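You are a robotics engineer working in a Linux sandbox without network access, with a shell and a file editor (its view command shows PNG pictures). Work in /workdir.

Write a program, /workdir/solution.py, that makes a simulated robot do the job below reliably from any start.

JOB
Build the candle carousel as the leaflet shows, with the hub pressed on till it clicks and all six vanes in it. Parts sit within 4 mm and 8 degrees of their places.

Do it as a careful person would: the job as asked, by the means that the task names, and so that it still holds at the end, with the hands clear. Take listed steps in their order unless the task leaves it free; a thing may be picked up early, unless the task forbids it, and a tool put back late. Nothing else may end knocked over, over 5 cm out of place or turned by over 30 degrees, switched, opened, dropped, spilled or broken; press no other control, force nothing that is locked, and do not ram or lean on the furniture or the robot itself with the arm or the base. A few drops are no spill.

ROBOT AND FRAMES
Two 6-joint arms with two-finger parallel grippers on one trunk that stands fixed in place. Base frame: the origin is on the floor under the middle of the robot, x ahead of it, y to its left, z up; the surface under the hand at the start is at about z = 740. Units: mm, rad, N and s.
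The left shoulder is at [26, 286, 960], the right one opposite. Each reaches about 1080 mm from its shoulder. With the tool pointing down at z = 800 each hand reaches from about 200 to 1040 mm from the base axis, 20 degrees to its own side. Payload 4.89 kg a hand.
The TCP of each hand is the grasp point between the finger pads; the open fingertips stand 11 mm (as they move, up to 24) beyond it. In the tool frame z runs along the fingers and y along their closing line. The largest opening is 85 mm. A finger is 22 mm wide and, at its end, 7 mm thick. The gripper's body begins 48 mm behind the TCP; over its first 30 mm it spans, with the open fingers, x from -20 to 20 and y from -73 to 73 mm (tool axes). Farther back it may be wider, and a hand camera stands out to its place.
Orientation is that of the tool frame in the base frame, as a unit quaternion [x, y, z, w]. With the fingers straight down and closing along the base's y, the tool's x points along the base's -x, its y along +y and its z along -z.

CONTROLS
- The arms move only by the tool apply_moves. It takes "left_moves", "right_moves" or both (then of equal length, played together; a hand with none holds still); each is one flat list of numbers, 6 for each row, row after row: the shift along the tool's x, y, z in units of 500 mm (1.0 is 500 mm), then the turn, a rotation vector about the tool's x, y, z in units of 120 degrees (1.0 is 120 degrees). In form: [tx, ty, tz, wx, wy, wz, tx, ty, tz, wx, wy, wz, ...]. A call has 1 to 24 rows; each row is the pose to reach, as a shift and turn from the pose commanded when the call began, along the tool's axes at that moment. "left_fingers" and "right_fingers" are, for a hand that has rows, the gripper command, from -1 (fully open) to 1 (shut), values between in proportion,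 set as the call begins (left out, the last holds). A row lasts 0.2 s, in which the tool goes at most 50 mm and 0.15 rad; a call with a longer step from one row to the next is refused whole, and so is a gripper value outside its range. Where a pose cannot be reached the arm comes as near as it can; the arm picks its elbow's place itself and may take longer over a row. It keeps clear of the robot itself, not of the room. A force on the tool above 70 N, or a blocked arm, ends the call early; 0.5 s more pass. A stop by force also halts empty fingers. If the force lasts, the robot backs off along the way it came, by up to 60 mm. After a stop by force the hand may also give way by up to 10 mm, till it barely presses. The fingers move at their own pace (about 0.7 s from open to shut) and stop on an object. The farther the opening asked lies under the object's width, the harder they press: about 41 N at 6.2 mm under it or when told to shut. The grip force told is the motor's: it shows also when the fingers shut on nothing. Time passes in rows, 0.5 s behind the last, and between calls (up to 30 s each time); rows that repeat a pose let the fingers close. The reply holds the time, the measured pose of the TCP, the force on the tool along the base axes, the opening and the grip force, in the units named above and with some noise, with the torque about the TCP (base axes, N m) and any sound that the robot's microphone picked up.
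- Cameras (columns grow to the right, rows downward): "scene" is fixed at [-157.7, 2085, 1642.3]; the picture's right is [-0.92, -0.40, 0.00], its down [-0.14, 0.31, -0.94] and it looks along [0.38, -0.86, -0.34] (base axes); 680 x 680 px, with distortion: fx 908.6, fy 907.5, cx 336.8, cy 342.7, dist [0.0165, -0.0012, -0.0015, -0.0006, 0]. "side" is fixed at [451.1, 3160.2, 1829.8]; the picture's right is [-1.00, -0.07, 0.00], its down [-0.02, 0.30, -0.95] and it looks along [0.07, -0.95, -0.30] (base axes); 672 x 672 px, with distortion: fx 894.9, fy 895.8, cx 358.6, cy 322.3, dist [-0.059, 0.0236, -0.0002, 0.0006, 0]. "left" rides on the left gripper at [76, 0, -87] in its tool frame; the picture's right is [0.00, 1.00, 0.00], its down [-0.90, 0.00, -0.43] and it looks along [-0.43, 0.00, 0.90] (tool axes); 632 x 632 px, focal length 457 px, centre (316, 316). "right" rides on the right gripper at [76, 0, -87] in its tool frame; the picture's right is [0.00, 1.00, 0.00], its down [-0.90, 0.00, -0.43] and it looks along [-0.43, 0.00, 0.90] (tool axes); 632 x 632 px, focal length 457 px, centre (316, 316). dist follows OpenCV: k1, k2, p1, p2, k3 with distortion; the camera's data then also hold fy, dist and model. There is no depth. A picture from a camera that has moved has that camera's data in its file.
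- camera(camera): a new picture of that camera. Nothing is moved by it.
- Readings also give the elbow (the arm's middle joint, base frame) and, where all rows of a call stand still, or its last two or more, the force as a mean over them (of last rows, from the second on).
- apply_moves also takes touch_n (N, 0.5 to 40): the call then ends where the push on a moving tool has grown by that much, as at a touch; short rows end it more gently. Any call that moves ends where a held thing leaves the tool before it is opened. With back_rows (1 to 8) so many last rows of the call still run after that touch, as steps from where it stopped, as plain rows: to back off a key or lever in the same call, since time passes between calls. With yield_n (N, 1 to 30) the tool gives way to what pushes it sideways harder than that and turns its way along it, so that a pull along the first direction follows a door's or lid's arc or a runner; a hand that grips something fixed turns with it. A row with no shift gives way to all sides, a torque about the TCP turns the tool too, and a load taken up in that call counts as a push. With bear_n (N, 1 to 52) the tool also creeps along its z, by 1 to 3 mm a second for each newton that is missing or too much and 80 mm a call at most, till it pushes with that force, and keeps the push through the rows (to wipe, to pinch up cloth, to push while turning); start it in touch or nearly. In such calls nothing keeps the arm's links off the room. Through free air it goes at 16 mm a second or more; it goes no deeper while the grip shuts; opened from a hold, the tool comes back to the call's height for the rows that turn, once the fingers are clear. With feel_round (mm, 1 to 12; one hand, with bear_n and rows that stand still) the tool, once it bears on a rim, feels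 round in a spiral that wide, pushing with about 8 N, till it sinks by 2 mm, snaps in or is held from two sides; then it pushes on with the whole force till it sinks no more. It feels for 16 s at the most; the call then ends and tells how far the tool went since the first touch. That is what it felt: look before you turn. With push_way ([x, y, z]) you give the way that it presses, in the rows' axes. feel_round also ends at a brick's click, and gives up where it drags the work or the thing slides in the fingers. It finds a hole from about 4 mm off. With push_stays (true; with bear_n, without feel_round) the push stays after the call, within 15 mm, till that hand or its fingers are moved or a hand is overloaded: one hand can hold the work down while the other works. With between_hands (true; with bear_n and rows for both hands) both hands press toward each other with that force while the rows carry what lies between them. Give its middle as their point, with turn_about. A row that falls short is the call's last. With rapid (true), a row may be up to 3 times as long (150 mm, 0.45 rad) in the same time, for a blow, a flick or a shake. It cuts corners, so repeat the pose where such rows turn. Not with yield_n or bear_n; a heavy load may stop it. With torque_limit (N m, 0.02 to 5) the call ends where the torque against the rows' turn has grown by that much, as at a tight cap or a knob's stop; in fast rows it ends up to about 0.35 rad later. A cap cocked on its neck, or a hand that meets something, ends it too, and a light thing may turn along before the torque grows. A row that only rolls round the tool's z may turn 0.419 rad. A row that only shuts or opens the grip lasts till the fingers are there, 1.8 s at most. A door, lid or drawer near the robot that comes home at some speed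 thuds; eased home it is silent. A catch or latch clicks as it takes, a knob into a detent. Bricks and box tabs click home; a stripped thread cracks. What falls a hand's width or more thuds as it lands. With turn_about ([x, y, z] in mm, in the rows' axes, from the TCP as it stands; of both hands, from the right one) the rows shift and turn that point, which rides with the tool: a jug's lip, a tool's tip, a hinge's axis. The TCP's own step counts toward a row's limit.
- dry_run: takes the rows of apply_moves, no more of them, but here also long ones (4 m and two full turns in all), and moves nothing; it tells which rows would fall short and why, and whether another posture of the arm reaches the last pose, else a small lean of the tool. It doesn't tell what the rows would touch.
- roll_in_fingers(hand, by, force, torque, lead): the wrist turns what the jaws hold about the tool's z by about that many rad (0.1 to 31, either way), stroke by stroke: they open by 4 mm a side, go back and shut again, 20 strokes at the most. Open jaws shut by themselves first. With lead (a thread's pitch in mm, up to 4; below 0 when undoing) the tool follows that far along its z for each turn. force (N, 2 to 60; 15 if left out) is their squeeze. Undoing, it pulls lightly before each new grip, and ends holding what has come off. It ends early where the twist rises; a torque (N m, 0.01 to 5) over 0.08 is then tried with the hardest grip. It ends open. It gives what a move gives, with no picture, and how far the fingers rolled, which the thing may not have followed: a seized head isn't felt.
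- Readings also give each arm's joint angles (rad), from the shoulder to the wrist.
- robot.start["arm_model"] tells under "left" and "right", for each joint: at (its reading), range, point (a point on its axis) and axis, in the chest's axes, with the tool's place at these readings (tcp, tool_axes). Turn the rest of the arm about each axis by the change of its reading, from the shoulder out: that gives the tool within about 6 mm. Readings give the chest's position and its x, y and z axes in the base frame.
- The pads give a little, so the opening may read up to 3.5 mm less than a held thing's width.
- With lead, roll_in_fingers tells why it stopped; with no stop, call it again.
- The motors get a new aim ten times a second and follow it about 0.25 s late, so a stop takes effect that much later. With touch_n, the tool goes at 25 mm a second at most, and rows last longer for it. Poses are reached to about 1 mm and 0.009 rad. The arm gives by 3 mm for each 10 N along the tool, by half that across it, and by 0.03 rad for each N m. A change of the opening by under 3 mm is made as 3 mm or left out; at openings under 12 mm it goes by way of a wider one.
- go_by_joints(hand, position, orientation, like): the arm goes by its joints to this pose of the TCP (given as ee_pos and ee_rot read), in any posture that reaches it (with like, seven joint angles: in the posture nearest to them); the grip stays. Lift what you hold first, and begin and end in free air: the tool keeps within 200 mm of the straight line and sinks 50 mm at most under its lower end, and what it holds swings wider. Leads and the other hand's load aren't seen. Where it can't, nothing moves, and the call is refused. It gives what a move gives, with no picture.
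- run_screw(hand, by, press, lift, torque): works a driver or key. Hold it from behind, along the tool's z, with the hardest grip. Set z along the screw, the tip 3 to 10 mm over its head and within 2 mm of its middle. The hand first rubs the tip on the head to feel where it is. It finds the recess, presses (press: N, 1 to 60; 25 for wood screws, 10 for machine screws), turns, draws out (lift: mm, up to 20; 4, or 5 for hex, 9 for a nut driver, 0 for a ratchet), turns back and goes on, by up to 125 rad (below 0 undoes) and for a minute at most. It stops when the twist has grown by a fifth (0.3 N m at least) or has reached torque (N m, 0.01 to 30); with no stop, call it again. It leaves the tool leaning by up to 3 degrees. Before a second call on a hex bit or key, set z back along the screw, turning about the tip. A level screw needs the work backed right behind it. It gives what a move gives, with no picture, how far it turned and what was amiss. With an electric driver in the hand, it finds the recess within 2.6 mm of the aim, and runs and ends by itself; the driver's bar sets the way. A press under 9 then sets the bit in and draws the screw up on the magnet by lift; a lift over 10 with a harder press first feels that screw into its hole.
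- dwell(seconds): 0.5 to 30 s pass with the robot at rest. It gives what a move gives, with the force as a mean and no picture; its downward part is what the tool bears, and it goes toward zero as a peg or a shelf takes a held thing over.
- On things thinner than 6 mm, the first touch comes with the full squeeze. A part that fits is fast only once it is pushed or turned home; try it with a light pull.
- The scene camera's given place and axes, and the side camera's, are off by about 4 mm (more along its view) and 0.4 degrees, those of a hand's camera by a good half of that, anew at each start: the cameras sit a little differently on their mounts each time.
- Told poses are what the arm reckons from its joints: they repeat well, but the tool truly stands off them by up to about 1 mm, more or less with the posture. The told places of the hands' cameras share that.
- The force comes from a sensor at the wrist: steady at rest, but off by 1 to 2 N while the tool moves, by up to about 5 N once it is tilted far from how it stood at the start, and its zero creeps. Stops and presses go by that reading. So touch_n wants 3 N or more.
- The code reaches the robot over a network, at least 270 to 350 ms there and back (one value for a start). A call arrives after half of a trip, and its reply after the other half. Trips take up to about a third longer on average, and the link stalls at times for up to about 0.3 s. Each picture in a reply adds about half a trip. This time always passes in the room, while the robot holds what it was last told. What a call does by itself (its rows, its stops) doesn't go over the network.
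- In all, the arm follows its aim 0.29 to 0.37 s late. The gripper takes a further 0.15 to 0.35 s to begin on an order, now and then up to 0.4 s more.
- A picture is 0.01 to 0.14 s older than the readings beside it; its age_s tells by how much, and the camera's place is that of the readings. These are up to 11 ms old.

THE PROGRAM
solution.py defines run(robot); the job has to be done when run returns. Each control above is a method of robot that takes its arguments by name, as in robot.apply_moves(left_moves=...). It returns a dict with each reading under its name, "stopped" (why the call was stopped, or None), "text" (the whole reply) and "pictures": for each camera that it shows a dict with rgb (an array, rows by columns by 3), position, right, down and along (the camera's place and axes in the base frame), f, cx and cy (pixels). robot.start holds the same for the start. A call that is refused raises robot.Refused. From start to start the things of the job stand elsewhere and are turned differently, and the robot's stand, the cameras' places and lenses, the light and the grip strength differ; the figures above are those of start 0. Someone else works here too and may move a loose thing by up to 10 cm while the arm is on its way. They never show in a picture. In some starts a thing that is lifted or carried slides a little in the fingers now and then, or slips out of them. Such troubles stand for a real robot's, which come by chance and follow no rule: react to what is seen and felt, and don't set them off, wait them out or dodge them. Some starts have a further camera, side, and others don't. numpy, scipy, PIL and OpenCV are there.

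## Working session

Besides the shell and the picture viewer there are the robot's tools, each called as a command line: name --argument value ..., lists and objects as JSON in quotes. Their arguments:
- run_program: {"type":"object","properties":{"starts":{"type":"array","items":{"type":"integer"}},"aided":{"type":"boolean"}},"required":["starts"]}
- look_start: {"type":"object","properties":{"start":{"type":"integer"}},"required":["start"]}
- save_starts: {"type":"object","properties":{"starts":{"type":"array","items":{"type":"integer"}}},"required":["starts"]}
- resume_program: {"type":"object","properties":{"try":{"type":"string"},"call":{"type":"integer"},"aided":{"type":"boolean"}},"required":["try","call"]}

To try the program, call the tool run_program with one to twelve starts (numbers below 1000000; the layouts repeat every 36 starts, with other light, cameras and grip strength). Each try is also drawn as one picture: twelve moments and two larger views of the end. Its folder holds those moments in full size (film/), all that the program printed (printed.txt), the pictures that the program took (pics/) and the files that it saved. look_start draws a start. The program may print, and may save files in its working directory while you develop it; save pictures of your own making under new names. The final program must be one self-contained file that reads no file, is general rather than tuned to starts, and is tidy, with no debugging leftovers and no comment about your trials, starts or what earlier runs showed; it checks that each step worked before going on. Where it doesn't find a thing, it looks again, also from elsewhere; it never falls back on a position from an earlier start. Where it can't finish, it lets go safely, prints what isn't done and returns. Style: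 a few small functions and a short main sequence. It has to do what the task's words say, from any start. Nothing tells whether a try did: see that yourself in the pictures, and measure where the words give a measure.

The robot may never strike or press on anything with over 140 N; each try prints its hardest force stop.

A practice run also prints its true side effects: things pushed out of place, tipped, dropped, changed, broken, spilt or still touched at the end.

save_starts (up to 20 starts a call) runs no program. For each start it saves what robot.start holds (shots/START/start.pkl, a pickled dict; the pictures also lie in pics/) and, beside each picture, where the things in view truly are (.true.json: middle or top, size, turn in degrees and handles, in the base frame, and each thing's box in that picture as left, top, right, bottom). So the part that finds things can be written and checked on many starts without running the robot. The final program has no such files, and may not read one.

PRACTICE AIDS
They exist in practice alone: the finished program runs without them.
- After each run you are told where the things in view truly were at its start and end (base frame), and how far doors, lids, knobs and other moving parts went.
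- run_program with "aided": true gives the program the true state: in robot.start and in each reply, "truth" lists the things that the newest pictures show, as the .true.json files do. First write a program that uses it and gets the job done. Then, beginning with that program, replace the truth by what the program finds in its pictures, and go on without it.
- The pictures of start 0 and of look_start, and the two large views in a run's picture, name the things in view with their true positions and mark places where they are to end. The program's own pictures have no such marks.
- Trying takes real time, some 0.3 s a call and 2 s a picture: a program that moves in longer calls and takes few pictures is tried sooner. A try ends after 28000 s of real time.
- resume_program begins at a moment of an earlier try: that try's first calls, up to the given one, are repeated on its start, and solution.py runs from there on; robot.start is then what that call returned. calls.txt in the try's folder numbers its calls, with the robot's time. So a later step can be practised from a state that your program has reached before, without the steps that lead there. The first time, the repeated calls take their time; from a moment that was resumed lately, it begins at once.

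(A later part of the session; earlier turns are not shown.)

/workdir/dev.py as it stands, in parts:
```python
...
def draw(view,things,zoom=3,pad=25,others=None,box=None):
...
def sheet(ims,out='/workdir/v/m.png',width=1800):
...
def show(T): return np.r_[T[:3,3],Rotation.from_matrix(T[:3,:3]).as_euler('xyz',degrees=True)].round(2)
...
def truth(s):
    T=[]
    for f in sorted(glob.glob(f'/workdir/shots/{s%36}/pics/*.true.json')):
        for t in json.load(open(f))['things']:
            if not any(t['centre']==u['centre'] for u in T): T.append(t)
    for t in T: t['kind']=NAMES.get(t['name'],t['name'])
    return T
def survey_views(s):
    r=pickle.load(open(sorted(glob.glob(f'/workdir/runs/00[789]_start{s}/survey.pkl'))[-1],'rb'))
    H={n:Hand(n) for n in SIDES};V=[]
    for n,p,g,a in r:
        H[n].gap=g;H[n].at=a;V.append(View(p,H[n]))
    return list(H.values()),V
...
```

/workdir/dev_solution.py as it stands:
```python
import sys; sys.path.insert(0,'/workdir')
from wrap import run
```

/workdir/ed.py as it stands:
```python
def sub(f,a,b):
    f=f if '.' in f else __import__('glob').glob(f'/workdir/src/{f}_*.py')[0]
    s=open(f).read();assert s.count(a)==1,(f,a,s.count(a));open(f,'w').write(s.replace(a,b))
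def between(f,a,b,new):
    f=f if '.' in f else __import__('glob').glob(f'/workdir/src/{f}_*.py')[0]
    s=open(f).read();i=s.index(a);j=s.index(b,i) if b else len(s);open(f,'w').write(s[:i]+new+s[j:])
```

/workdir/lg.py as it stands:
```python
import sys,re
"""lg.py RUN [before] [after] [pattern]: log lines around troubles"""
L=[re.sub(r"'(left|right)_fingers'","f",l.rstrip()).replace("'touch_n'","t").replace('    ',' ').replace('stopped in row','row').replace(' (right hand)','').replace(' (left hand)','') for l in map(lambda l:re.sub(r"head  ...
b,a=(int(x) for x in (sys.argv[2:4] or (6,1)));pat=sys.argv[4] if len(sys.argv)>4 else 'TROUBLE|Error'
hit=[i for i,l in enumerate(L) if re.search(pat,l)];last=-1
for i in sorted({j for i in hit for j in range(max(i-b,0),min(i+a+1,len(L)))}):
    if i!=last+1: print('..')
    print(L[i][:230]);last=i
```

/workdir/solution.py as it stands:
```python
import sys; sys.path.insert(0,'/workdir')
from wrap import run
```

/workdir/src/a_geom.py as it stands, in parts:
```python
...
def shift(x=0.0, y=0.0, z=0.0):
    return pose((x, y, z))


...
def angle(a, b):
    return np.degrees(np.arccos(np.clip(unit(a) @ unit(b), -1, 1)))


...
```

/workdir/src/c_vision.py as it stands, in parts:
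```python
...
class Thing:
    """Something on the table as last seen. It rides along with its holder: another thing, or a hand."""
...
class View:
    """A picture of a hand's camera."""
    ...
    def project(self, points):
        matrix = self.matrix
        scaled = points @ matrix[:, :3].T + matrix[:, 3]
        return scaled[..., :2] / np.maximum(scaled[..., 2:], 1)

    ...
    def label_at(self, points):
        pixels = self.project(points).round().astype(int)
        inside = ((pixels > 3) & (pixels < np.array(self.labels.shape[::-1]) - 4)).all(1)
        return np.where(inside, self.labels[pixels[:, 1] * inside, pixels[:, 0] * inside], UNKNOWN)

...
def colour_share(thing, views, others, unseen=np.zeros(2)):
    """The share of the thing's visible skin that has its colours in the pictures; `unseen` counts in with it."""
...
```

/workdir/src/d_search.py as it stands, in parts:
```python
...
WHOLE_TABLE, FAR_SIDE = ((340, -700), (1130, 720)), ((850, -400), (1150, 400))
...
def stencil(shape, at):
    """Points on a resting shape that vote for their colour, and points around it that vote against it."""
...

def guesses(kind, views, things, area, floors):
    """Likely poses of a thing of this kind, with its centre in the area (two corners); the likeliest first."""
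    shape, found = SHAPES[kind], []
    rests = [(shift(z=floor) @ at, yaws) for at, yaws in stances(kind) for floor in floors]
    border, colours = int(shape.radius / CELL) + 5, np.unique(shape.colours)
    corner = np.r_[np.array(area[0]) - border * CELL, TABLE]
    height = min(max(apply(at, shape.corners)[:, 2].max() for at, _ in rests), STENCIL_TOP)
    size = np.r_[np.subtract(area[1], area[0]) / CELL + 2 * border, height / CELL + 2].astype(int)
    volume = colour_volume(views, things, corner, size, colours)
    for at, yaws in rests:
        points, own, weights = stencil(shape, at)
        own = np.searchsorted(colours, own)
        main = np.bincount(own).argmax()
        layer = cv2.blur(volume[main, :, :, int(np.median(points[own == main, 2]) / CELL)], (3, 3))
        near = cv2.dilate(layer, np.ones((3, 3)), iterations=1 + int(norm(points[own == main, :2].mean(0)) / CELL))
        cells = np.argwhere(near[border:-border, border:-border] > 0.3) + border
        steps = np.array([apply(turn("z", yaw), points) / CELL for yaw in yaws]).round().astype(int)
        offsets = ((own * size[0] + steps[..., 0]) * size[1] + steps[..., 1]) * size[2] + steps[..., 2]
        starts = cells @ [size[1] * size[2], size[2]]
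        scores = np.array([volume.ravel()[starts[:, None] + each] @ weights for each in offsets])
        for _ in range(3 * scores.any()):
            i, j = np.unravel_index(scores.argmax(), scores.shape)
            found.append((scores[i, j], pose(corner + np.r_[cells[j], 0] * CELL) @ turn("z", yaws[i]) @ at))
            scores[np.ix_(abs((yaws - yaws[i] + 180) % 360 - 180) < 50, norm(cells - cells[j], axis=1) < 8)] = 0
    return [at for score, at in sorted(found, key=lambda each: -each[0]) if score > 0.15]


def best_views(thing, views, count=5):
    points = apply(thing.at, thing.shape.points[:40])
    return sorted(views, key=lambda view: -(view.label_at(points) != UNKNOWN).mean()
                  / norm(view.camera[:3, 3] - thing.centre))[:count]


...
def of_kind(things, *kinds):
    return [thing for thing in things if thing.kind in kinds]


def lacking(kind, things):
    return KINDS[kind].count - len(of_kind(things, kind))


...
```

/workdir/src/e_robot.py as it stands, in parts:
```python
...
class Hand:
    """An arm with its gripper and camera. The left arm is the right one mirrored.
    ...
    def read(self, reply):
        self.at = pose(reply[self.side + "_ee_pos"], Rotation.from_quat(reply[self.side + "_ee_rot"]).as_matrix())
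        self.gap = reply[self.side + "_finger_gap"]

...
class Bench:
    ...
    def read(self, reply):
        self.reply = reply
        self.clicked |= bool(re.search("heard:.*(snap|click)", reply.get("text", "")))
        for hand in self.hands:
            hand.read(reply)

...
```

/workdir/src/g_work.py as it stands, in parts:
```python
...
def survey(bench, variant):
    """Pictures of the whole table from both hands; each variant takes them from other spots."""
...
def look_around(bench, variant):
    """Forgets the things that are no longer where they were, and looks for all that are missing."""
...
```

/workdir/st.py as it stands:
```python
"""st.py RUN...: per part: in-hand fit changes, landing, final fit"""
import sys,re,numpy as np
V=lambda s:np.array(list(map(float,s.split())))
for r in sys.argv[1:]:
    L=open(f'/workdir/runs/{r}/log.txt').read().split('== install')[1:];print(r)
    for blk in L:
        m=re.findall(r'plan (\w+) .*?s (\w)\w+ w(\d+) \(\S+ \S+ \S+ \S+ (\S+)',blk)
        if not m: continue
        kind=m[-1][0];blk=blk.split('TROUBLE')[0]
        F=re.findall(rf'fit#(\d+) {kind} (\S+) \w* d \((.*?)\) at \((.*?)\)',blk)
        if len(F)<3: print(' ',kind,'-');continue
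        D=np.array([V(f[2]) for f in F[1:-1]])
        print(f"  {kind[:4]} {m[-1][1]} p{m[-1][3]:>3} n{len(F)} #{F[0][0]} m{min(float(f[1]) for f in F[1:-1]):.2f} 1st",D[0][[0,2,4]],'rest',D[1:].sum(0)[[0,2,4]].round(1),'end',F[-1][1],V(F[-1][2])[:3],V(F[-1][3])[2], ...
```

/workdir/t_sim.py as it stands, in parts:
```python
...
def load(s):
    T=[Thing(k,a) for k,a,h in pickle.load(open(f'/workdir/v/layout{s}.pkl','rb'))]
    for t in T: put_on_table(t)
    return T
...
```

```bash
cd /workdir && echo '{"troubles":5}' > opt.json && cp dev_solution.py solution.py
```

```text
(no output)
```

run_program --starts '[10,12,20,34]'

```text
start 10: the program ran to its end; ended at 886 s after 472 calls; force stops 0; side effects: none; picture: runs/016_start10/film.png
truly, at the start (base frame, mm): carousel base middle [885.0, 30.0, 762.0], turned 89.0 degrees; carousel turntable middle [621.0, -210.0, 820.0], turned 15.0 degrees; wooden tree middle [639.0, -13.0, 772.0], turned 176.0 degrees; wooden tree middle [733.0, -9.0, 772.0], turned 63.0 degrees; wooden snowman middle [812.0, -356.0, 772.0], turned -87.0 degrees; turned post middle [913.0, -124.0, 819.0], turned -92.0 degrees; red candle middle [857.0, -122.0, 780.0], turned -92.0 degrees; turned post middle [911.0, -179.0, 819.0], turned -92.0 degrees; red candle middle [855.0, -177.0, 780.0], turned -92.0 degrees; turned post middle [909.0, -234.0, 819.0], turned -92.0 degrees; red candle middle [853.0, -232.0, 780.0], turned -92.0 degrees; turned post middle [906.0, -289.0, 819.0], turned -92.0 degrees; red candle middle [850.0, -287.0, 780.0], turned -92.0 degrees; cross yoke middle [845.0, 281.0, 746.0], turned -53.0 degrees; fan vane middle [854.0, 518.0, 751.0], turned -35.0 degrees; fan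 vane middle [689.0, 343.0, 765.0], turned -4.0 degrees
truly, at the end (base frame, mm): carousel base middle [853.0, 48.0, 762.0], turned 83.0 degrees; carousel turntable middle [852.0, 48.0, 843.0], turned 163.0 degrees; wooden tree middle [877.0, 22.0, 816.0], turned -95.0 degrees; wooden tree middle [818.0, 40.0, 816.0], turned 76.0 degrees; wooden snowman middle [863.0, 83.0, 817.0], turned -8.0 degrees; turned post middle [789.0, -1.0, 825.0], turned -83.0 degrees; red candle middle [774.0, 58.0, 804.0], turned -22.0 degrees; turned post middle [804.0, 111.0, 825.0], turned -82.0 degrees; red candle middle [843.0, -31.0, 804.0], turned -81.0 degrees; turned post middle [902.0, -15.0, 825.0], turned -68.0 degrees; red candle middle [862.0, 127.0, 804.0], turned -98.0 degrees; turned post middle [915.0, 97.0, 825.0], turned -49.0 degrees; red candle middle [932.0, 38.0, 804.0], turned -21.0 degrees; cross yoke middle [853.0, 48.0, 889.0], turned -142.0 degrees; fan vane middle [833.0, -18.0, 932.0], turned -107.0 degrees; fan vane middle [785.0, 32.0, 932.0], turned -167.0 degrees
Trying again: the base is not where it was
The carousel is built.
done 20 real 3264

start 12: the program ran to its end; ended at 1188 s after 584 calls; force stops 0; side effects: cc vane is still touched; picture: runs/016_start12/film.png
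truly, at the start (base frame, mm): carousel base middle [750.0, -10.0, 762.0], turned -90.0 degrees; carousel turntable middle [567.0, -202.0, 835.0], turned -92.0 degrees; wooden tree middle [705.0, -510.0, 772.0], turned -13.0 degrees; wooden tree middle [824.0, -496.0, 772.0], turned 88.0 degrees; wooden snowman middle [905.0, -44.0, 772.0], turned 113.0 degrees; turned post middle [780.0, -212.0, 819.0], turned -78.0 degrees; red candle middle [726.0, -224.0, 780.0], turned -78.0 degrees; turned post middle [792.0, -266.0, 819.0], turned -78.0 degrees; red candle middle [737.0, -277.0, 780.0], turned -78.0 degrees; turned post middle [803.0, -320.0, 819.0], turned -78.0 degrees; red candle middle [748.0, -331.0, 780.0], turned -78.0 degrees; turned post middle [815.0, -373.0, 819.0], turned -78.0 degrees; red candle middle [760.0, -385.0, 780.0], turned -78.0 degrees; cross yoke middle [827.0, 238.0, 746.0], turned 108.0 degrees; fan vane middle [580.0, 504.0, 751.0], turned 72.0 degrees; fan vane middle [608.0, 321.0, 765.0], turned -2.0 degrees
truly, at the end (base frame, mm): carousel base middle [750.0, -10.0, 762.0], turned -90.0 degrees; carousel turntable middle [750.0, -10.0, 843.0], turned -91.0 degrees; wooden tree middle [715.0, -9.0, 816.0], turned -1.0 degrees; wooden tree middle [767.0, -41.0, 816.0], turned -152.0 degrees; wooden snowman middle [768.0, 20.0, 817.0], turned 54.0 degrees; turned post middle [694.0, -67.0, 825.0], turned -60.0 degrees; red candle middle [670.0, -10.0, 804.0], turned -15.0 degrees; turned post middle [693.0, 46.0, 825.0], turned -45.0 degrees; red candle middle [750.0, -90.0, 804.0], turned -45.0 degrees; turned post middle [807.0, -66.0, 825.0], turned -60.0 degrees; red candle middle [750.0, 70.0, 804.0], turned -91.0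 degrees; turned post middle [806.0, 46.0, 825.0], turned -45.0 degrees; red candle middle [830.0, -10.0, 804.0], turned -105.0 degrees; cross yoke middle [750.0, -10.0, 889.0], turned 45.0 degrees; fan vane middle [797.0, -61.0, 932.0], turned -48.0 degrees; fan vane middle [729.0, -76.0, 932.0], turned -108.0 degrees
Trying again: the vane is not where it was
Trying again: the vane has to be moved into the open first
Trying again: the vane is not where it was
Trying again: the vane is not where it was
Trying again: the vane is not where it was
TROUBLE the vane is not where it was
done 19 real 4222

start 20: the program ran to its end; ended at 1074 s after 590 calls; force stops 1, the hardest at 70 N; side effects: cc comb tipped; picture: runs/016_start20/film.png
truly, at the start (base frame, mm): carousel base middle [845.0, -1.0, 762.0], turned -72.0 degrees; carousel turntable middle [565.0, -245.0, 819.0], turned 143.0 degrees; wooden tree middle [967.0, -456.0, 772.0], turned -73.0 degrees; wooden tree middle [669.0, -367.0, 772.0], turned -2.0 degrees; wooden snowman middle [891.0, -163.0, 772.0], turned 9.0 degrees; turned post middle [803.0, -212.0, 819.0], turned -93.0 degrees; red candle middle [747.0, -209.0, 780.0], turned -93.0 degrees; turned post middle [800.0, -267.0, 819.0], turned -93.0 degrees; red candle middle [744.0, -264.0, 780.0], turned -93.0 degrees; turned post middle [797.0, -322.0, 819.0], turned -93.0 degrees; red candle middle [741.0, -319.0, 780.0], turned -93.0 degrees; turned post middle [795.0, -377.0, 819.0], turned -93.0 degrees; red candle middle [739.0, -374.0, 780.0], turned -93.0 degrees; cross yoke middle [869.0, 289.0, 746.0], turned 97.0 degrees; fan vane middle [669.0, 395.0, 765.0], turned 0.0 degrees; fan vane middle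 [669.0, 349.0, 765.0], turned 0.0 degrees
truly, at the end (base frame, mm): carousel base middle [807.0, -18.0, 762.0], turned -71.0 degrees; carousel turntable middle [806.0, -19.0, 843.0], turned -151.0 degrees; wooden tree middle [842.0, -20.0, 817.0], turned 79.0 degrees; wooden tree middle [788.0, -49.0, 815.0], turned 70.0 degrees; wooden snowman middle [789.0, 13.0, 818.0], turned 109.0 degrees; turned post middle [777.0, -94.0, 826.0], turned -84.0 degrees; red candle middle [731.0, -44.0, 804.0], turned -24.0 degrees; turned post middle [731.0, 10.0, 826.0], turned -76.0 degrees; red candle middle [833.0, -93.0, 804.0], turned -57.0 degrees; turned post middle [881.0, -49.0, 826.0], turned -72.0 degrees; red candle middle [781.0, 58.0, 804.0], turned -104.0 degrees; turned post middle [835.0, 55.0, 826.0], turned -56.0 degrees; red candle middle [883.0, 8.0, 804.0], turned -24.0 degrees; cross yoke middle [805.0, -21.0, 890.0], turned 74.0 degrees; fan vane middle [797.0, 215.0, 769.0], turned -2.0 degrees; fan vane middle [790.0, 45.0, 934.0], turned 104.0 degrees
Trying again: the snowman does not show in the fingers
Trying again: the fingers did not shut on the vane
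Trying again: the vane did not go into its place
Trying again: no way was found to fetch a candle
TROUBLE no way was found to fetch a tree
done 17 real 4154

start 34: the program ran to its end; ended at 1100 s after 559 calls; force stops 0; side effects: none; picture: runs/016_start34/film.png
truly, at the start (base frame, mm): carousel base middle [772.0, -61.0, 762.0], turned -88.0 degrees; carousel turntable middle [544.0, -402.0, 820.0], turned -80.0 degrees; wooden tree middle [627.0, -555.0, 772.0], turned 147.0 degrees; wooden tree middle [698.0, -255.0, 772.0], turned -8.0 degrees; wooden snowman middle [673.0, -495.0, 772.0], turned -151.0 degrees; turned post middle [836.0, -255.0, 819.0], turned -93.0 degrees; red candle middle [780.0, -252.0, 780.0], turned -93.0 degrees; turned post middle [834.0, -310.0, 819.0], turned -93.0 degrees; red candle middle [778.0, -307.0, 780.0], turned -93.0 degrees; turned post middle [831.0, -364.0, 819.0], turned -93.0 degrees; red candle middle [775.0, -362.0, 780.0], turned -93.0 degrees; turned post middle [828.0, -419.0, 819.0], turned -93.0 degrees; red candle middle [772.0, -417.0, 780.0], turned -93.0 degrees; cross yoke middle [816.0, 193.0, 746.0], turned 108.0 degrees; fan vane middle [619.0, 345.0, 765.0], turned 0.0 degrees; fan vane middle [619.0, 299.0, 765.0], turned 0.0 degrees
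truly, at the end (base frame, mm): carousel base middle [772.0, -61.0, 762.0], turned -88.0 degrees; carousel turntable middle [771.0, -60.0, 843.0], turned 50.0 degrees; wooden tree middle [798.0, -83.0, 816.0], turned -44.0 degrees; wooden tree middle [777.0, -25.0, 816.0], turned -31.0 degrees; wooden snowman middle [738.0, -73.0, 817.0], turned -119.0 degrees; turned post middle [718.0, -119.0, 825.0], turned -75.0 degrees; red candle middle [692.0, -64.0, 804.0], turned -30.0 degrees; turned post middle [713.0, -7.0, 825.0], turned -68.0 degrees; red candle middle [774.0, -141.0, 804.0], turned -68.0 degrees; turned post middle [830.0, -115.0, 825.0], turned -73.0 degrees; red candle middle [768.0, 19.0, 804.0], turned -132.0 degrees; turned post middle [826.0, -2.0, 825.0], turned -60.0 degrees; cross yoke middle [772.0, -61.0, 889.0], turned 47.0 degrees; fan vane middle [703.0, -48.0, 932.0], turned 170.0 degrees; fan vane middle [816.0, -7.0, 932.0], turned 50.0 degrees; fan vane middle [840.0, -72.0, 933.0], turned -10.0 degrees
Trying again: the right hand did not arrive (None)
Trying again: no way was found to fetch a tree
Trying again: no way was found to fetch a tree
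Trying again: no way was found to fetch a tree
Trying again: the right hand did not arrive (None)
The carousel is built.
done 20 real 3914
```

View /workdir/runs/016_start10/film.png

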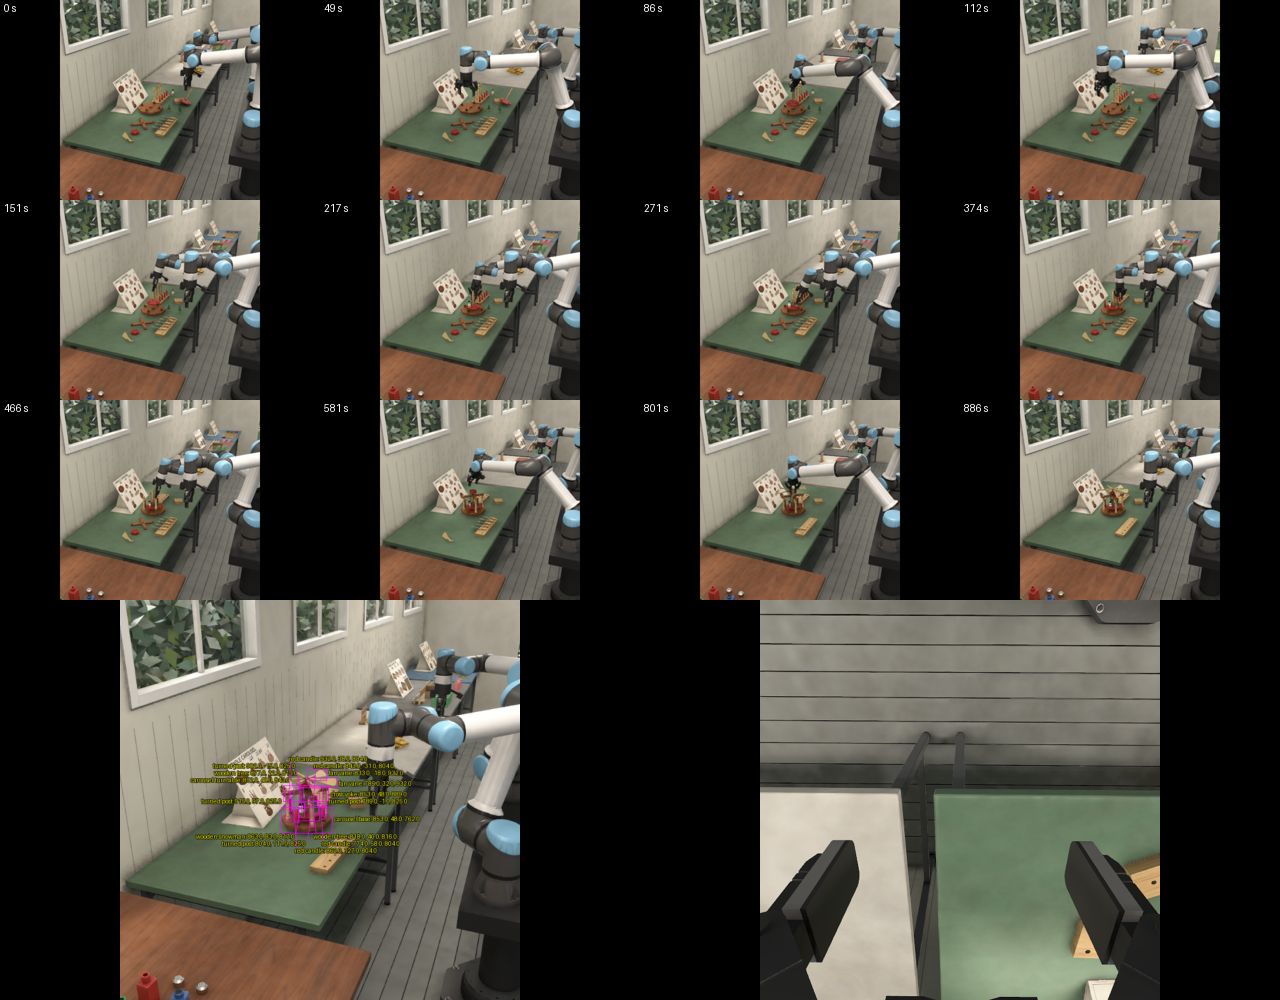

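```bash
cd /workdir; python3 lg.py 016_start10 9 2 | grep -v ' err ' | cut -c1-220;  python3 st.py 016_start10
```

```text
..
[32 78s] mv l 1 {f: 1.0} (599.4 -220.8 878.1) F(0.6 -0.8 -0.1) gap 11.6
[33 79s] mv l 3  (599.3 -220.7 937.9) F(0.5 -0.2 -0.6) gap 11.6
[34 79s]   fit#4 turntable 0.82  d (0.2 -0.1 0.1 -0.1 -0.1 -0.4) at (654.6 -196.1 801.1 24.6 3.8 -73.8)
[35 86s] mv l 23  (848.6 59.7 951.3) F(0.8 -0.4 -0.7) gap 11.6
[36 86s]   fit#5 turntable 0.79  d (0.1 0.0 5.4 0.0 -0.4 0.3) at (855.8 56.5 796.0 -1.7 -0.1 60.0)
[36 86s] TROUBLE the base is not where it was
[36 86s]   fit#6 base 0.14 LOW d (0.0 -0.0 0.0 0.0 -0.0 -0.0) at (853.6 55.2 739.5 -0.9 -0.6 0.2)
[37 86s]   fit#7 turntable 0.80  d (0.6 0.0 0.2 0.0 -0.3 -0.0) at (856.0 56.4 795.6 -2.0 -0.1 60.0)
016_start10
  turn l p 15 n3 #3 m0.82 1st [ 0.2  0.1 -0.1] rest [0. 0. 0.] end 0.79 [0.1 0.  5.4] 796.0 
  turn r p 15 n6 #8 m0.74 1st [-0.5 -0.2 -0.1] rest [-0.1  0.   0. ] end 0.80 [-0.2 -0.6 -1.2] 755.0 
  snow r p 60 n6 #18 m0.33 1st [0.5 0.2 0. ] rest [ 0.7 -1.4 -1.5] end 0.30 [-0.3 -0.1  1.3] 785.4 
  tree r p 22 n14 #28 m0.66 1st [0.4 2.5 0.9] rest [0.1 2.6 0.3] end 0.68 [-0.1  0.2  1.6] 784.9 
  tree r p 22 n6 #52 m0.63 1st [-0.4 -0.3  1.2] rest [ 0.3  2.1 -0.7] end 0.67 [0.2 0.1 1.6] 785.6 
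  cand r p 30 n6 #62 m0.82 1st [0.2 0.1 1.4] rest [0.  0.  0.4] end 0.89 [ 0.2 -0.   0.3] 769.8 
  cand r p 30 n6 #72 m0.77 1st [-0.6 -0.4  1.5] rest [0.1 0.1 0. ] end 0.91 [0.1 0.  0.3] 770.1 
  cand r p 15 n6 #82 m0.83 1st [-0.1 -0.1  0.3] rest [0.  0.  0.1] end 0.82 [0.  0.3 0.4] 770.2 
  cand r p  0 n6 #92 m0.75 1st [0.2 0.2 0.5] rest [0.5 0.3 2.6] end 0.78 [0.  0.2 1. ] 771.0 
  post r p 30 n6 #102 m0.68 1st [ 0.1  0.  -0.1] rest [ 0.1  0.  -0.5] end 0.62 [ 0.1  0.4 -0.4] 753.6 
  post r p 22 n6 #112 m0.61 1st [0.1 0.  0. ] rest [ 0.   0.  -0.1] end 0.59 [ 0.3 -0.5 -0.2] 753.7 
  post r p 15 n6 #122 m0.64 1st [ 0.2  0.1 -0.1] rest [0.  0.  0.1] end 0.69 [ 0.1 -0.2  0.6] 754.8 
  post r p 15 n6 #132 m0.68 1st [-0.3 -0.1  0.1] rest [0.3 2.1 0.2] end 0.75 [-0.6  0.4  0.9] 755.0 
  yoke l p  0 n7 #142 m0.51 1st [-0.1 -0.1 -0.3] rest [0.  0.  0.1] end 0.70 [-0.1 -0.1 -0.3] 882.8 
  hub l p 15 n8 #154 m0.85 1st [-0.   1.3 -0.1] rest [-0.4  2.6 -0.1] end 0.85 [-0.3  0.5  1.1] 914.4 press
  vane l p  2 n9 #166 m0.53 1st [ 0.   0.  -0.3] rest [0.4 1.6 0.8] end 0.78 [ 0.6  0.3 -1. ] 931.6 
  vane l p  0 n6 #179 m0.59 1st [-0.1 -0.1 -0. ] rest [0.1 0.1 0. ] end 0.67 [ 0.8 -0.3 -1.4] 930.9 
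  vane l p 15 n6 #189 m0.55 1st [-0.4 -0.3 -0.1] rest [-0.1 -0.1  0.2] end 0.60 [ 0.7  0.1 -0.4] 932.2 
  vane l p 15 n10 #199 m0.60 1st [-0.5 -0.4 -0.3] rest [-0.1  0.   4.7] end 0.66 [ 0.6  0.1 -0.3] 932.2 
  vane l p 15 n6 #216 m0.61 1st [0.1 0.1 0.2] rest [0. 0. 0.] end 0.67 [ 0.7  0.4 -0.5] 932.1 
  vane -
  vane l p  0 n8 #229 m0.62 1st [ 0.2  0.2 -0.1] rest [-0.2 -0.2  0.7] end 0.75 [ 0.8 -0.6 -0.9] 931.5 
```

```bash
cd /workdir && python3 lg.py 016_start10 0 22 'found 25 done 0' | grep -v ' err ' | cut -c1-170 | head -16; echo; python3 lg.py 016_start34 7 1 | cut -c1-330 | grep -v 'mv lr' | head -60
```

```text
..
[19 23s] found 25 done 0 [] [] (2.0 2.0 0.1 -3.2 -0.4 0.6) (-0.3 2.0 3.9 0.6 -6.7 -3.7)
[20 49s] mv r 17  (420.3 -560.5 1099.2) F(0.2 0.3 -0.3) gap 85.3
[21 55s] mv l 18 {f: 0.2} (807.3 30.5 856.4) F(0.2 0.5 -0.5) gap 34.3
[22 55s]   fit#1 base 0.81  d (-0.6 -0.3 0.3 0.1 -0.0 -0.0) at (885.0 28.8 740.5 0.1 -0.1 -1.0)
[23 59s] mv l 3 {t: 5} (805.4 30.9 796.8) F(0.3 -0.1 -0.5) gap 34.3
[24 60s] mv l 1 {f: 1.0} (805.3 30.9 796.8) F(-0.5 -0.1 0.5) gap 19.7
[25 64s] mv l 11 {t: 20} (773.6 58.2 797.0) F(1.8 -1.1 2.1) gap 19.7
[26 65s] mv l 1 {f: 0.21} (773.1 58.5 796.3) F(0.3 -0.3 0.0) gap 34.0
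[27 66s] mv l 2  (773.3 58.6 856.5) F(0.6 -0.4 -0.8) gap 34.0
[28 66s]   fit#2 base 0.20  d (-0.2 -0.9 -1.4 -1.0 -0.5 1.5) at (853.6 55.2 739.5 -0.9 -0.6 0.2)
[28 66s] == install ('turntable',)
[28 66s] plan turntable (655.5 -196.1 741.3 24.8 3.8 -73.8) 1.1s left w12 (-3 0 150 180 15 180) cost 4.5; left w12 (-3 0 150 180 15 180) cost 0.5;
[29 72s] mv l 15 {f: 0.39} (599.9 -221.3 937.6) F(0.6 -0.3 0.0) gap 25.9
[30 72s]   fit#3 turntable 0.83  d (-0.7 -0.2 -0.6 0.1 -0.2 0.0) at (655.1 -196.1 740.8 25.0 3.8 -73.8)
[31 76s] mv l 3 {t: 5} (599.4 -220.8 877.9) F(0.6 -0.7 0.1) gap 25.9

..
[37 96s]   err (-0.60 -0.00 -2.30) (-0.00 -0.00 0.00)
[38 96s]   fit#9 base 0.72  d (0.1 -0.1 0.0 0.0 0.0 0.1) at (772.3 -61.3 740.4 -0.0 -0.0 2.2)
[38 96s]   fit#10 turntable 0.82  d (0.2 0.3 -0.9 0.0 -0.2 0.2) at (772.7 -61.2 755.5 0.1 -0.2 -42.6)
[38 96s] == install ('snowman', 'tree')
[38 96s] plan tree (699.0 -256.0 739.2 0.0 0.0 -1.1) 1.6s left w24 (-6 0 49 180 22 180) cost 3.1; left w24 (-6 0 49 180 22 180) cost 1.9;
[39 105s] mv r 24  (417.9 -557.4 1102.3) F(0.3 0.3 0.1) gap 25.7
[39 105s]   err (-2.10 2.60 2.30) (-0.11 0.23 -0.34)
[39 105s] TROUBLE the right hand did not arrive (None)
..
[93 217s] mv r 1 {f: 0.08} (802.2 -88.8 831.4) F(0.0 0.6 -0.3) gap 38.8
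[93 217s]   err (-1.00 0.10 0.10) (0.00 -0.00 -0.00)
[94 218s] mv r 2  (802.2 -88.8 891.3) F(-0.4 0.6 -0.5) gap 38.8
[94 218s]   err (0.00 0.00 -0.10) (-0.04 -0.10 -0.01)
[95 218s]   fit#29 turntable 0.78  d (0.1 -0.2 -0.3 0.0 -0.3 -0.2) at (771.6 -61.6 754.8 0.1 0.0 -42.9)
[95 218s]   fit#30 tree 0.66  d (0.3 -0.2 1.3 0.3 0.4 -0.4) at (797.7 -85.8 784.5 0.2 0.5 166.7)
[95 218s] == install ('snowman', 'tree')
[95 218s] TROUBLE no way was found to fetch a tree
..
[114 247s] found 24 done 3 [] ['snowman'] (0.8 0.4 -6.1 -0.6 1.7 -2.1) (3.5 -0.4 0.4 -2.2 -4.5 -4.3)
[114 247s] == install ('snowman', 'tree')
[114 247s] TROUBLE no way was found to fetch a tree
..
[133 280s] found 24 done 3 [] ['snowman'] (0.8 0.4 -6.1 -0.6 1.7 -2.1) (3.5 -0.4 0.4 -2.2 -4.5 -4.3)
[133 280s] == install ('snowman', 'tree')
[133 280s] TROUBLE no way was found to fetch a tree
..
[480 950s]   err (0.30 0.60 0.30) (-0.07 -0.09 0.00)
[481 950s]   fit#224 hub 0.79  d (-0.2 0.1 0.0 -0.1 0.1 0.0) at (772.9 -60.1 914.8 -0.1 -0.2 -12.2)
[481 950s]   fit#225 vane 0.59  d (0.7 0.0 -1.3 1.0 1.9 -0.0) at (779.2 -79.8 931.6 1.1 1.8 -72.2)
[481 950s] == install ('vane',)
[481 950s] plan vane (570.2 298.9 762.5 -5.5 -0.7 -0.0) 0.2s left w12 (18 0 31 180 0 180) cost 3.2; left w12 (18 0 31 180 0 180) cost 8.5;
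[482 956s] mv r 23  (418.2 -558.1 1103.8) F(0.3 0.2 0.2) gap 26.0
[482 956s]   err (-1.80 1.90 3.80) (-0.34 0.11 -0.34)
[482 956s] TROUBLE the right hand did not arrive (None)
```

```bash
cd /workdir && grep -E 'found [0-9]' runs/016_start34/log.txt | cut -c1-200; ls runs/016_start34/survey*; cat >> dev.py <<'E'
def load_survey(f):
    d,r=pickle.load(open(f,'rb'));T=[Thing(k,l) for k,l,h,done in d['things']];H=[Hand(n) for n in SIDES];V=[]
    for t,(k,l,h,done) in zip(T,d['things']): t.holder=None if h is None else T[h] if isinstance(h,int) else H[SIDES.index(h)];t.done=done
    for h,m in zip(H,d['mounts']): h.mount_error=m
    for n,p,g in r: h=H[SIDES.index(n)];h.gap=g;V.append(View(p,h))
    return T,H,V
PAL=np.uint8([[60,110,70],[0,255,0],[255,0,0],[230,190,120],[120,60,20],[255,200,0],[255,255,255],[0,0,0],[0,0,255]])
def crop(v,t,zoom=4,pad=25,labels=True,others=None):
    P=v.project(t.points);lo=np.clip(P.min(0)-pad,0,600).astype(int);hi=np.clip(P.max(0)+pad,lo+10,631).astype(int)
    a=draw(v,[t],zoom,others=others,box=(*lo,*hi))
    return np.hstack([a,cv2.resize(PAL[v.labels[lo[1]:hi[1],lo[0]:hi[0]]],a.shape[1::-1],interpolation=cv2.INTER_NEAREST)]) if labels else a
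E
cat > v/t.py <<'E'
from dev import *
for f in sorted(glob.glob('runs/016_start34/survey*.pkl'),key=lambda f:(len(f),f))[1:4]:
    T,H,V=load_survey(f);T=[t for t in T if t.kind!='snowman']
    t=Thing('snowman',shift(673,-495,740));B=best_views(t,V)
    m=fit(t,B,T,(5,5,6,6,6,8));print(f,m,colour_share(t,B,T),show(t.at),[round(colour_share(t,[v],T),2) for v in B])
    print([show(g)[[0,1,3,4]] for g in guesses('snowman',V,T,WHOLE_TABLE,(0,))[:6]])
sheet([crop(v,t) for v in B])
E
python3 v/t.py 2>&1 || (cp v/t.py t_tmp.py; python3 t_tmp.py)
```

```text
[19 25s] found 24 done 0 [] ['snowman'] (0.8 0.4 -6.1 -0.6 1.7 -2.1) (3.5 -0.4 0.4 -2.2 -4.5 -4.3)
[58 129s] found 24 done 1 [] ['snowman'] (0.8 0.4 -6.1 -0.6 1.7 -2.1) (3.5 -0.4 0.4 -2.2 -4.5 -4.3)
[114 247s] found 24 done 3 [] ['snowman'] (0.8 0.4 -6.1 -0.6 1.7 -2.1) (3.5 -0.4 0.4 -2.2 -4.5 -4.3)
[133 280s] found 24 done 3 [] ['snowman'] (0.8 0.4 -6.1 -0.6 1.7 -2.1) (3.5 -0.4 0.4 -2.2 -4.5 -4.3)
[152 314s] found 25 done 3 [('snowman', '(674 -496 742 -0 -1 0)', np.float64(0.57))] [] (0.8 0.4 -6.1 -0.6 1.7 -2.1) (3.5 -0.4 0.4 -2.2 -4.5 -4.3)
[501 981s] found 25 done 18 [] [] (0.8 0.4 -6.1 -0.6 1.7 -2.1) (3.5 -0.4 0.4 -2.2 -4.5 -4.3)
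[557 1088s] found 25 done 20 [] [] (0.8 0.4 -6.1 -0.6 1.7 -2.1) (3.5 -0.4 0.4 -2.2 -4.5 -4.3)
runs/016_start34/survey114.pkl
runs/016_start34/survey133.pkl
runs/016_start34/survey152.pkl
runs/016_start34/survey19.pkl
runs/016_start34/survey501.pkl
runs/016_start34/survey557.pkl
runs/016_start34/survey58.pkl
<sys>:0: UserWarning: Gimbal lock detected. Setting third angle to zero since it is not possible to uniquely determine all angles.
runs/016_start34/survey58.pkl 0.7046668651618531 0.8461538461538461 [ 673.63 -495.64  740.95    0.13   -0.33   -2.17] [np.float64(0.75), np.float64(0.78), np.float64(0.85), np.float64(0.0), np.float64(0.0)]
[array([365.38, 580.64, -78.08,  90.  ]), array([376.74, 647.7 ,  98.5 ,  90.  ]), array([1048.05,  244.  ,  180.  ,   90.  ])]
runs/016_start34/survey114.pkl 0.6536511336145582 0.7894736842105263 [ 673.69 -495.61  741.26    0.24   -0.21   -3.54] [np.float64(0.76), np.float64(0.7), np.float64(0.79), np.float64(0.0), np.float64(0.0)]
[array([1035.82,  240.18, -173.16,   90.  ]), array([1067.15,  251.53,  166.42,   90.  ]), array([984.45, 238.34, -10.16,  90.  ]), array([868., -72.,   0.,   0.])]
runs/016_start34/survey133.pkl 0.6697899965079882 0.8192771084337349 [ 673.27 -496.08  740.9    -0.14   -0.1     0.92] [np.float64(0.76), np.float64(0.8), np.float64(0.78), np.float64(0.0), np.float64(0.0)]
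[array([1031.82,  240.18, -173.16,   90.  ]), array([ 644.45, -501.66,  -10.16,   90.  ]), array([968.41, 264.31,  30.59,  90.  ])]
```

View /workdir/v/m.png

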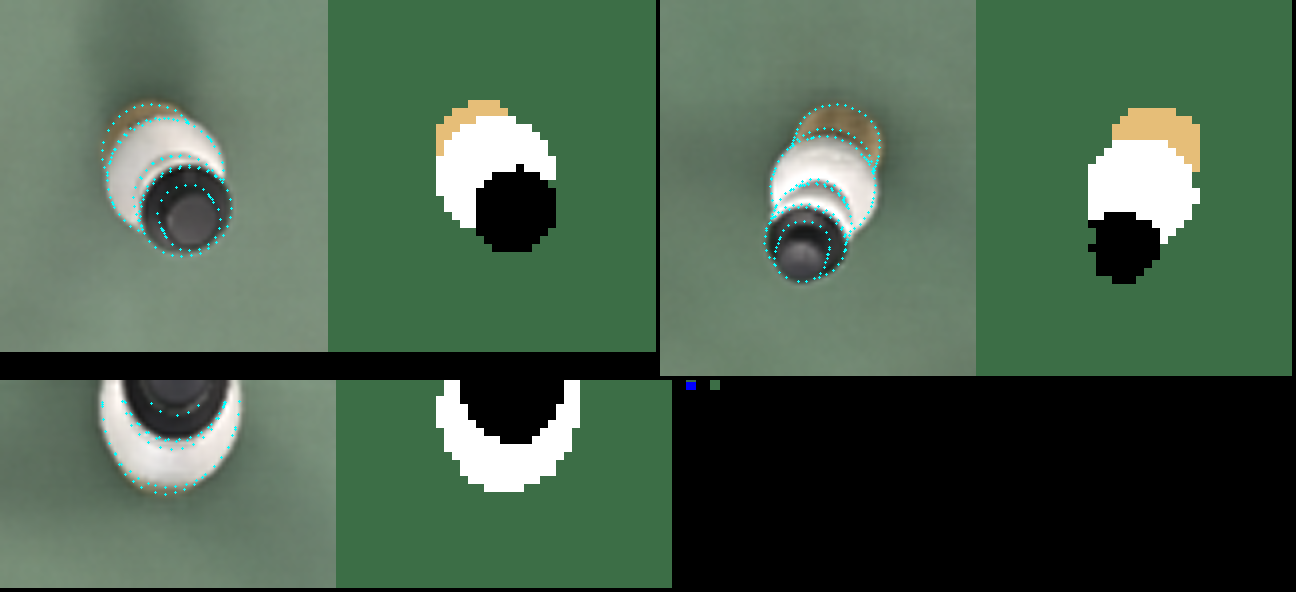

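```bash
cd /workdir && cat t_find.py; cat > t_tmp.py <<'E'
from dev import *
import dev
src=open('src/d_search.py').read();g=src[src.index('def guesses'):src.index('def best_views')].replace('return [at for score, at in sorted(found, key=lambda each: -each[0]) if score > 0.15]','return sorted(found, key=lambda each: -each[0])')
exec(g)
for f in sorted(glob.glob('runs/016_start34/survey*.pkl'),key=lambda f:(len(f),f))[1:5]:
    T,H,V=load_survey(f);T=[t for t in T if t.kind!='snowman']
    print([(round(float(s),2),show(g)[[0,1,4]].round()) for s,g in guesses('snowman',V,T,WHOLE_TABLE,(0,))[:6]])
p,own,w=stencil(SHAPES['snowman'],np.eye(4));print(np.bincount(own[w>0]),np.bincount(own[w<0]))
P=p+(673.5,-495.6,740)
for v in best_views(Thing('snowman',shift(673,-495,740)),V,4):
    l=v.label_at(P);print((l==own)@w,((l==own)*(w>0))@w,(l==UNKNOWN).mean())
E
python3 t_tmp.py 2>&1 | grep -v Gimbal
```

```text
from dev import *
import sys
def tid(t,T):
    c=[u for u in T if u['kind']==t.kind]
    if not c: return None
    u=min(c,key=lambda u:norm(u['centre']-t.centre));d=t.centre-u['centre']
    return (round(norm(d),1),round(angle(t.at[:3,2],UP)-u['tilt'])) if norm(d)<30 or t.kind!='vane' else None
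def one(s,false=False):
    H,V=survey_views(s);T=truth(s);things=[];t0=time.time();LOG.clear()
    take_stock(['leaflet'],V,things,FAR_SIDE)
    take_stock(list(KINDS)[1:5],V,things);pre=[round(t.match,2) for t in things]
    m=calibrate(H,of_kind(things,'base','rack','tray','yoke'),V)
    take_stock(list(KINDS)[1:],V,things);t1=time.time()-t0
    lo={k:min(t.match for t in of_kind(things,k)) for k in KINDS if of_kind(things,k)}
    print(f'== {s} {t1:.0f}s n={len(things)} cal {m:.2f}',' '.join(f'{k[:3]}{q*100:.0f}' for k,q in lo.items()),*[f'{t.kind[:3]}!{tid(t,T)}' for t in things if tid(t,T) and (tid(t,T)[0]>2.5 or abs(tid(t,T)[1])>3)],
      'odd',[tuple(show(t.at)[2:5].round(0).tolist()) for t in of_kind(things,'vane') if not t.holder and abs(show(t.at)[3]+81)>4],'rej',[(k[:3],w[:2],round(float(q),2)) for k,w,q in LOG if 0.6*KINDS[k].least<q<KINDS[k].least and k in list(KINDS)[5:]],flush=True)
    if false:
        print('   false',[(k[:3],round(float(t.match),2),t.centre[:2].round().tolist()) for k in list(KINDS)[1:] for t in [search(k,V,things,WHOLE_TABLE)] if t and t.match>0.12])
    pickle.dump([(t.kind,t.at,t.holder.kind if t.holder else None) for t in things],open(f'v/layout{s}.pkl','wb'))
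    return H,V,things
if __name__=='__main__':
    for s in sys.argv[1:]: H,V,things=one(int(s))
    sheet([draw(v,things,.95,box=(0,0,632,632)) for v in V[:3]+V[7:10]],width=1830)
[(0.28, array([365., 581.,  90.])), (0.28, array([377., 648.,  90.])), (0.27, array([1048.,  244.,   90.])), (0.12, array([860., -44.,   0.])), (0.12, array([780.,  36.,   0.])), (0.1, array([680., -32.,   0.]))]
[(0.29, array([1036.,  240.,   90.])), (0.28, array([1067.,  252.,   90.])), (0.27, array([984., 238.,  90.])), (0.15, array([868., -72.,   0.])), (0.12, array([ 784., -128.,    0.])), (0.1, array([816.,  32.,   0.]))]
[(0.3, array([1032.,  240.,   90.])), (0.27, array([ 644., -502.,   90.])), (0.26, array([968., 264.,  90.])), (0.12, array([ 684., -100.,    0.])), (0.12, array([860., -36.,   0.])), (0.09, array([688., -28.,   0.]))]
[(0.34, array([ 672., -496.,    0.])), (0.26, array([1034.,  237.,   90.])), (0.26, array([1027.,  251.,   90.])), (0.23, array([ 649., -487.,   90.])), (0.17, array([868., -40.,   0.])), (0.1, array([788.,  36.,   0.]))]
[ 0  0  5 34  0  0 39 12] [ 0  0  0 31  0  0 24  5]
0.25555555555555554 0.25555555555555554 0.0
0.28888888888888886 0.28888888888888886 0.0
0.5444444444444444 0.5444444444444444 0.0
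0.29444444444444445 0.34444444444444444 0.4
```

```bash
cd /workdir && python3 - <<'E'
from ed import *
sub('d','near[border:-border, border:-border] > 0.3','near[border:-border, border:-border] > 0.15')
E
cat > t_find.py <<'E'
"""t_find.py S|survey.pkl ...: the first look-around, offline"""
from dev import *
import sys,re,warnings;warnings.simplefilter('ignore')
def tid(t,T):
    c=[u for u in T if u['kind']==t.kind]
    if not c: return None
    u=min(c,key=lambda u:norm(u['centre']-t.centre));d=t.centre-u['centre']
    return (round(norm(d),1),round(angle(t.at[:3,2],UP)-u['tilt'])) if norm(d)<30 or t.kind!='vane' else None
def one(a):
    if a.isdigit(): s=int(a);H,V=survey_views(s)
    else: s=int(re.findall(r'start(\d+)',a)[0]);_,H,V=load_survey(a if a.endswith('pkl') else f'runs/{a}/survey19.pkl')
    T=truth(s);t0=time.process_time()
    class B: hands=H;things=[]
    import dev;dev.survey=lambda *a:V;look_around(B,0);things=B.things
    lo={k:min(t.match for t in of_kind(things,k)) for k in KINDS if of_kind(things,k)}
    print(f'{a} {time.process_time()-t0:.0f}s n={len(things)}',' '.join(f'{k[:3]}{q*100:.0f}' for k,q in lo.items() if q<KINDS[k].least+.12),*[f'{t.kind[:3]}!{tid(t,T)}' for t in things if tid(t,T) and (tid(t,T)[0]>3 or abs(tid(t,T)[1])>3)],
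      *[f'MISSING {k}' for k in KINDS if lacking(k,things)],flush=True)
    return H,V,things
if __name__=='__main__':
    for s in sys.argv[1:]: H,V,things=one(s)
E
export OMP_NUM_THREADS=1 OPENBLAS_NUM_THREADS=1; (python3 t_find.py 016_start34 016_start10 > v/a.txt & python3 t_find.py 016_start12 016_start20 > v/b.txt; wait); cat v/a.txt v/b.txt; python3 lg.py 016_start12 5 1 | grep -v 'mv lr\| err ' | cut -c1-250
```

```text
016_start34 15s n=25 
016_start10 14s n=25 
016_start12 18s n=24  MISSING block
016_start20 18s n=25 
..
[269 533s]   fit#147 vane 0.67  d (-0.1 0.3 -0.0 0.7 3.0 -0.1) at (560.9 200.6 1041.2 -37.2 0.3 160.5)
[270 540s] mv r 24 {f: 0.39} (525.8 158.2 1109.7) F(-0.7 0.6 -0.6) gap 26.0
[271 541s] mv r 3 {f: 0.39} (527.2 156.7 1109.8) F(-0.1 0.9 -0.2) gap 26.0
[272 541s] TROUBLE the vane is not where it was
[272 541s]   fit#148 vane 0.39 LOW d (-0.0 0.0 0.0 0.0 0.0 0.0) at (560.4 200.8 1040.8 -37.2 0.4 160.5)
..
[432 883s] mv l 1 {f: 1.0} (620.3 49.2 767.3) F(1.0 2.0 2.3) gap 27.6
[433 885s] mv l 3  (619.9 49.5 827.3) F(1.1 1.9 0.5) gap 27.6
[434 885s]   fit#221 vane 0.67  d (0.2 -1.1 0.1 -1.0 -0.2 1.8) at (620.4 48.2 806.6 -83.3 -4.6 157.5)
[434 885s] TROUBLE the vane has to be moved into the open first
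[435 885s]   fit#222 vane 0.70  d (0.0 -0.0 0.0 -0.3 0.3 0.1) at (620.3 48.3 806.4 -83.7 -5.0 157.5)
..
[467 946s]   fit#225 vane 0.58  d (-0.0 -0.0 0.0 0.6 -0.7 0.1) at (559.7 200.7 1039.4 -45.3 -9.8 171.2)
[468 954s] mv r 24 {f: 0.39} (524.4 149.7 1097.4) F(0.1 0.8 -0.9) gap 26.0
[469 955s] mv r 3 {f: 0.39} (524.7 149.9 1099.9) F(0.1 1.2 -0.5) gap 26.0
[470 955s] TROUBLE the vane is not where it was
[470 955s]   fit#226 vane 0.24 LOW d (-0.0 0.0 0.0 -0.0 -0.0 0.0) at (559.5 200.3 1039.3 -45.2 -9.8 171.2)
..
[505 1024s]   fit#230 vane 0.62  d (-0.0 -0.1 0.0 0.5 -0.4 0.1) at (560.1 199.6 1039.9 -45.8 -10.4 171.0)
[506 1031s] mv r 24 {f: 0.39} (527.0 149.1 1103.2) F(0.0 1.1 -0.3) gap 26.0
[507 1033s] mv r 3 {f: 0.39} (526.0 147.4 1099.9) F(0.2 1.5 -0.7) gap 26.0
[508 1033s] TROUBLE the vane is not where it was
[508 1033s]   fit#231 vane 0.21 LOW d (0.0 -0.0 0.0 0.0 0.0 0.0) at (559.8 199.4 1039.8 -45.8 -10.4 171.1)
..
[543 1099s]   fit#235 vane 0.64  d (-0.0 0.2 0.0 0.5 -0.4 -0.1) at (560.1 199.8 1041.1 -45.3 -10.3 171.3)
[544 1107s] mv r 24 {f: 0.39} (528.4 148.7 1104.5) F(0.3 1.5 -0.7) gap 26.0
[545 1108s] mv r 3 {f: 0.39} (525.8 147.9 1101.2) F(0.4 1.4 -0.4) gap 26.0
[546 1108s] TROUBLE the vane is not where it was
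[546 1108s]   fit#236 vane 0.28 LOW d (0.0 0.0 -0.0 0.0 0.0 -0.0) at (560.2 199.4 1040.8 -45.3 -10.3 171.4)
..
[581 1177s]   fit#240 vane 0.63  d (-0.0 -0.1 0.0 0.8 -1.0 0.1) at (561.0 198.7 1040.1 -45.5 -9.8 171.7)
[582 1185s] mv r 24 {f: 0.39} (525.9 147.2 1097.9) F(0.0 1.4 -0.8) gap 26.0
[583 1187s] mv r 3 {f: 0.39} (526.7 147.4 1100.8) F(-0.2 1.3 -0.7) gap 26.0
[584 1187s] TROUBLE the vane is not where it was
[584 1187s]   fit#241 vane 0.26 LOW d (-0.0 -0.0 0.0 -0.0 0.0 -0.0) at (560.9 198.5 1039.8 -45.3 -9.9 171.7)
```

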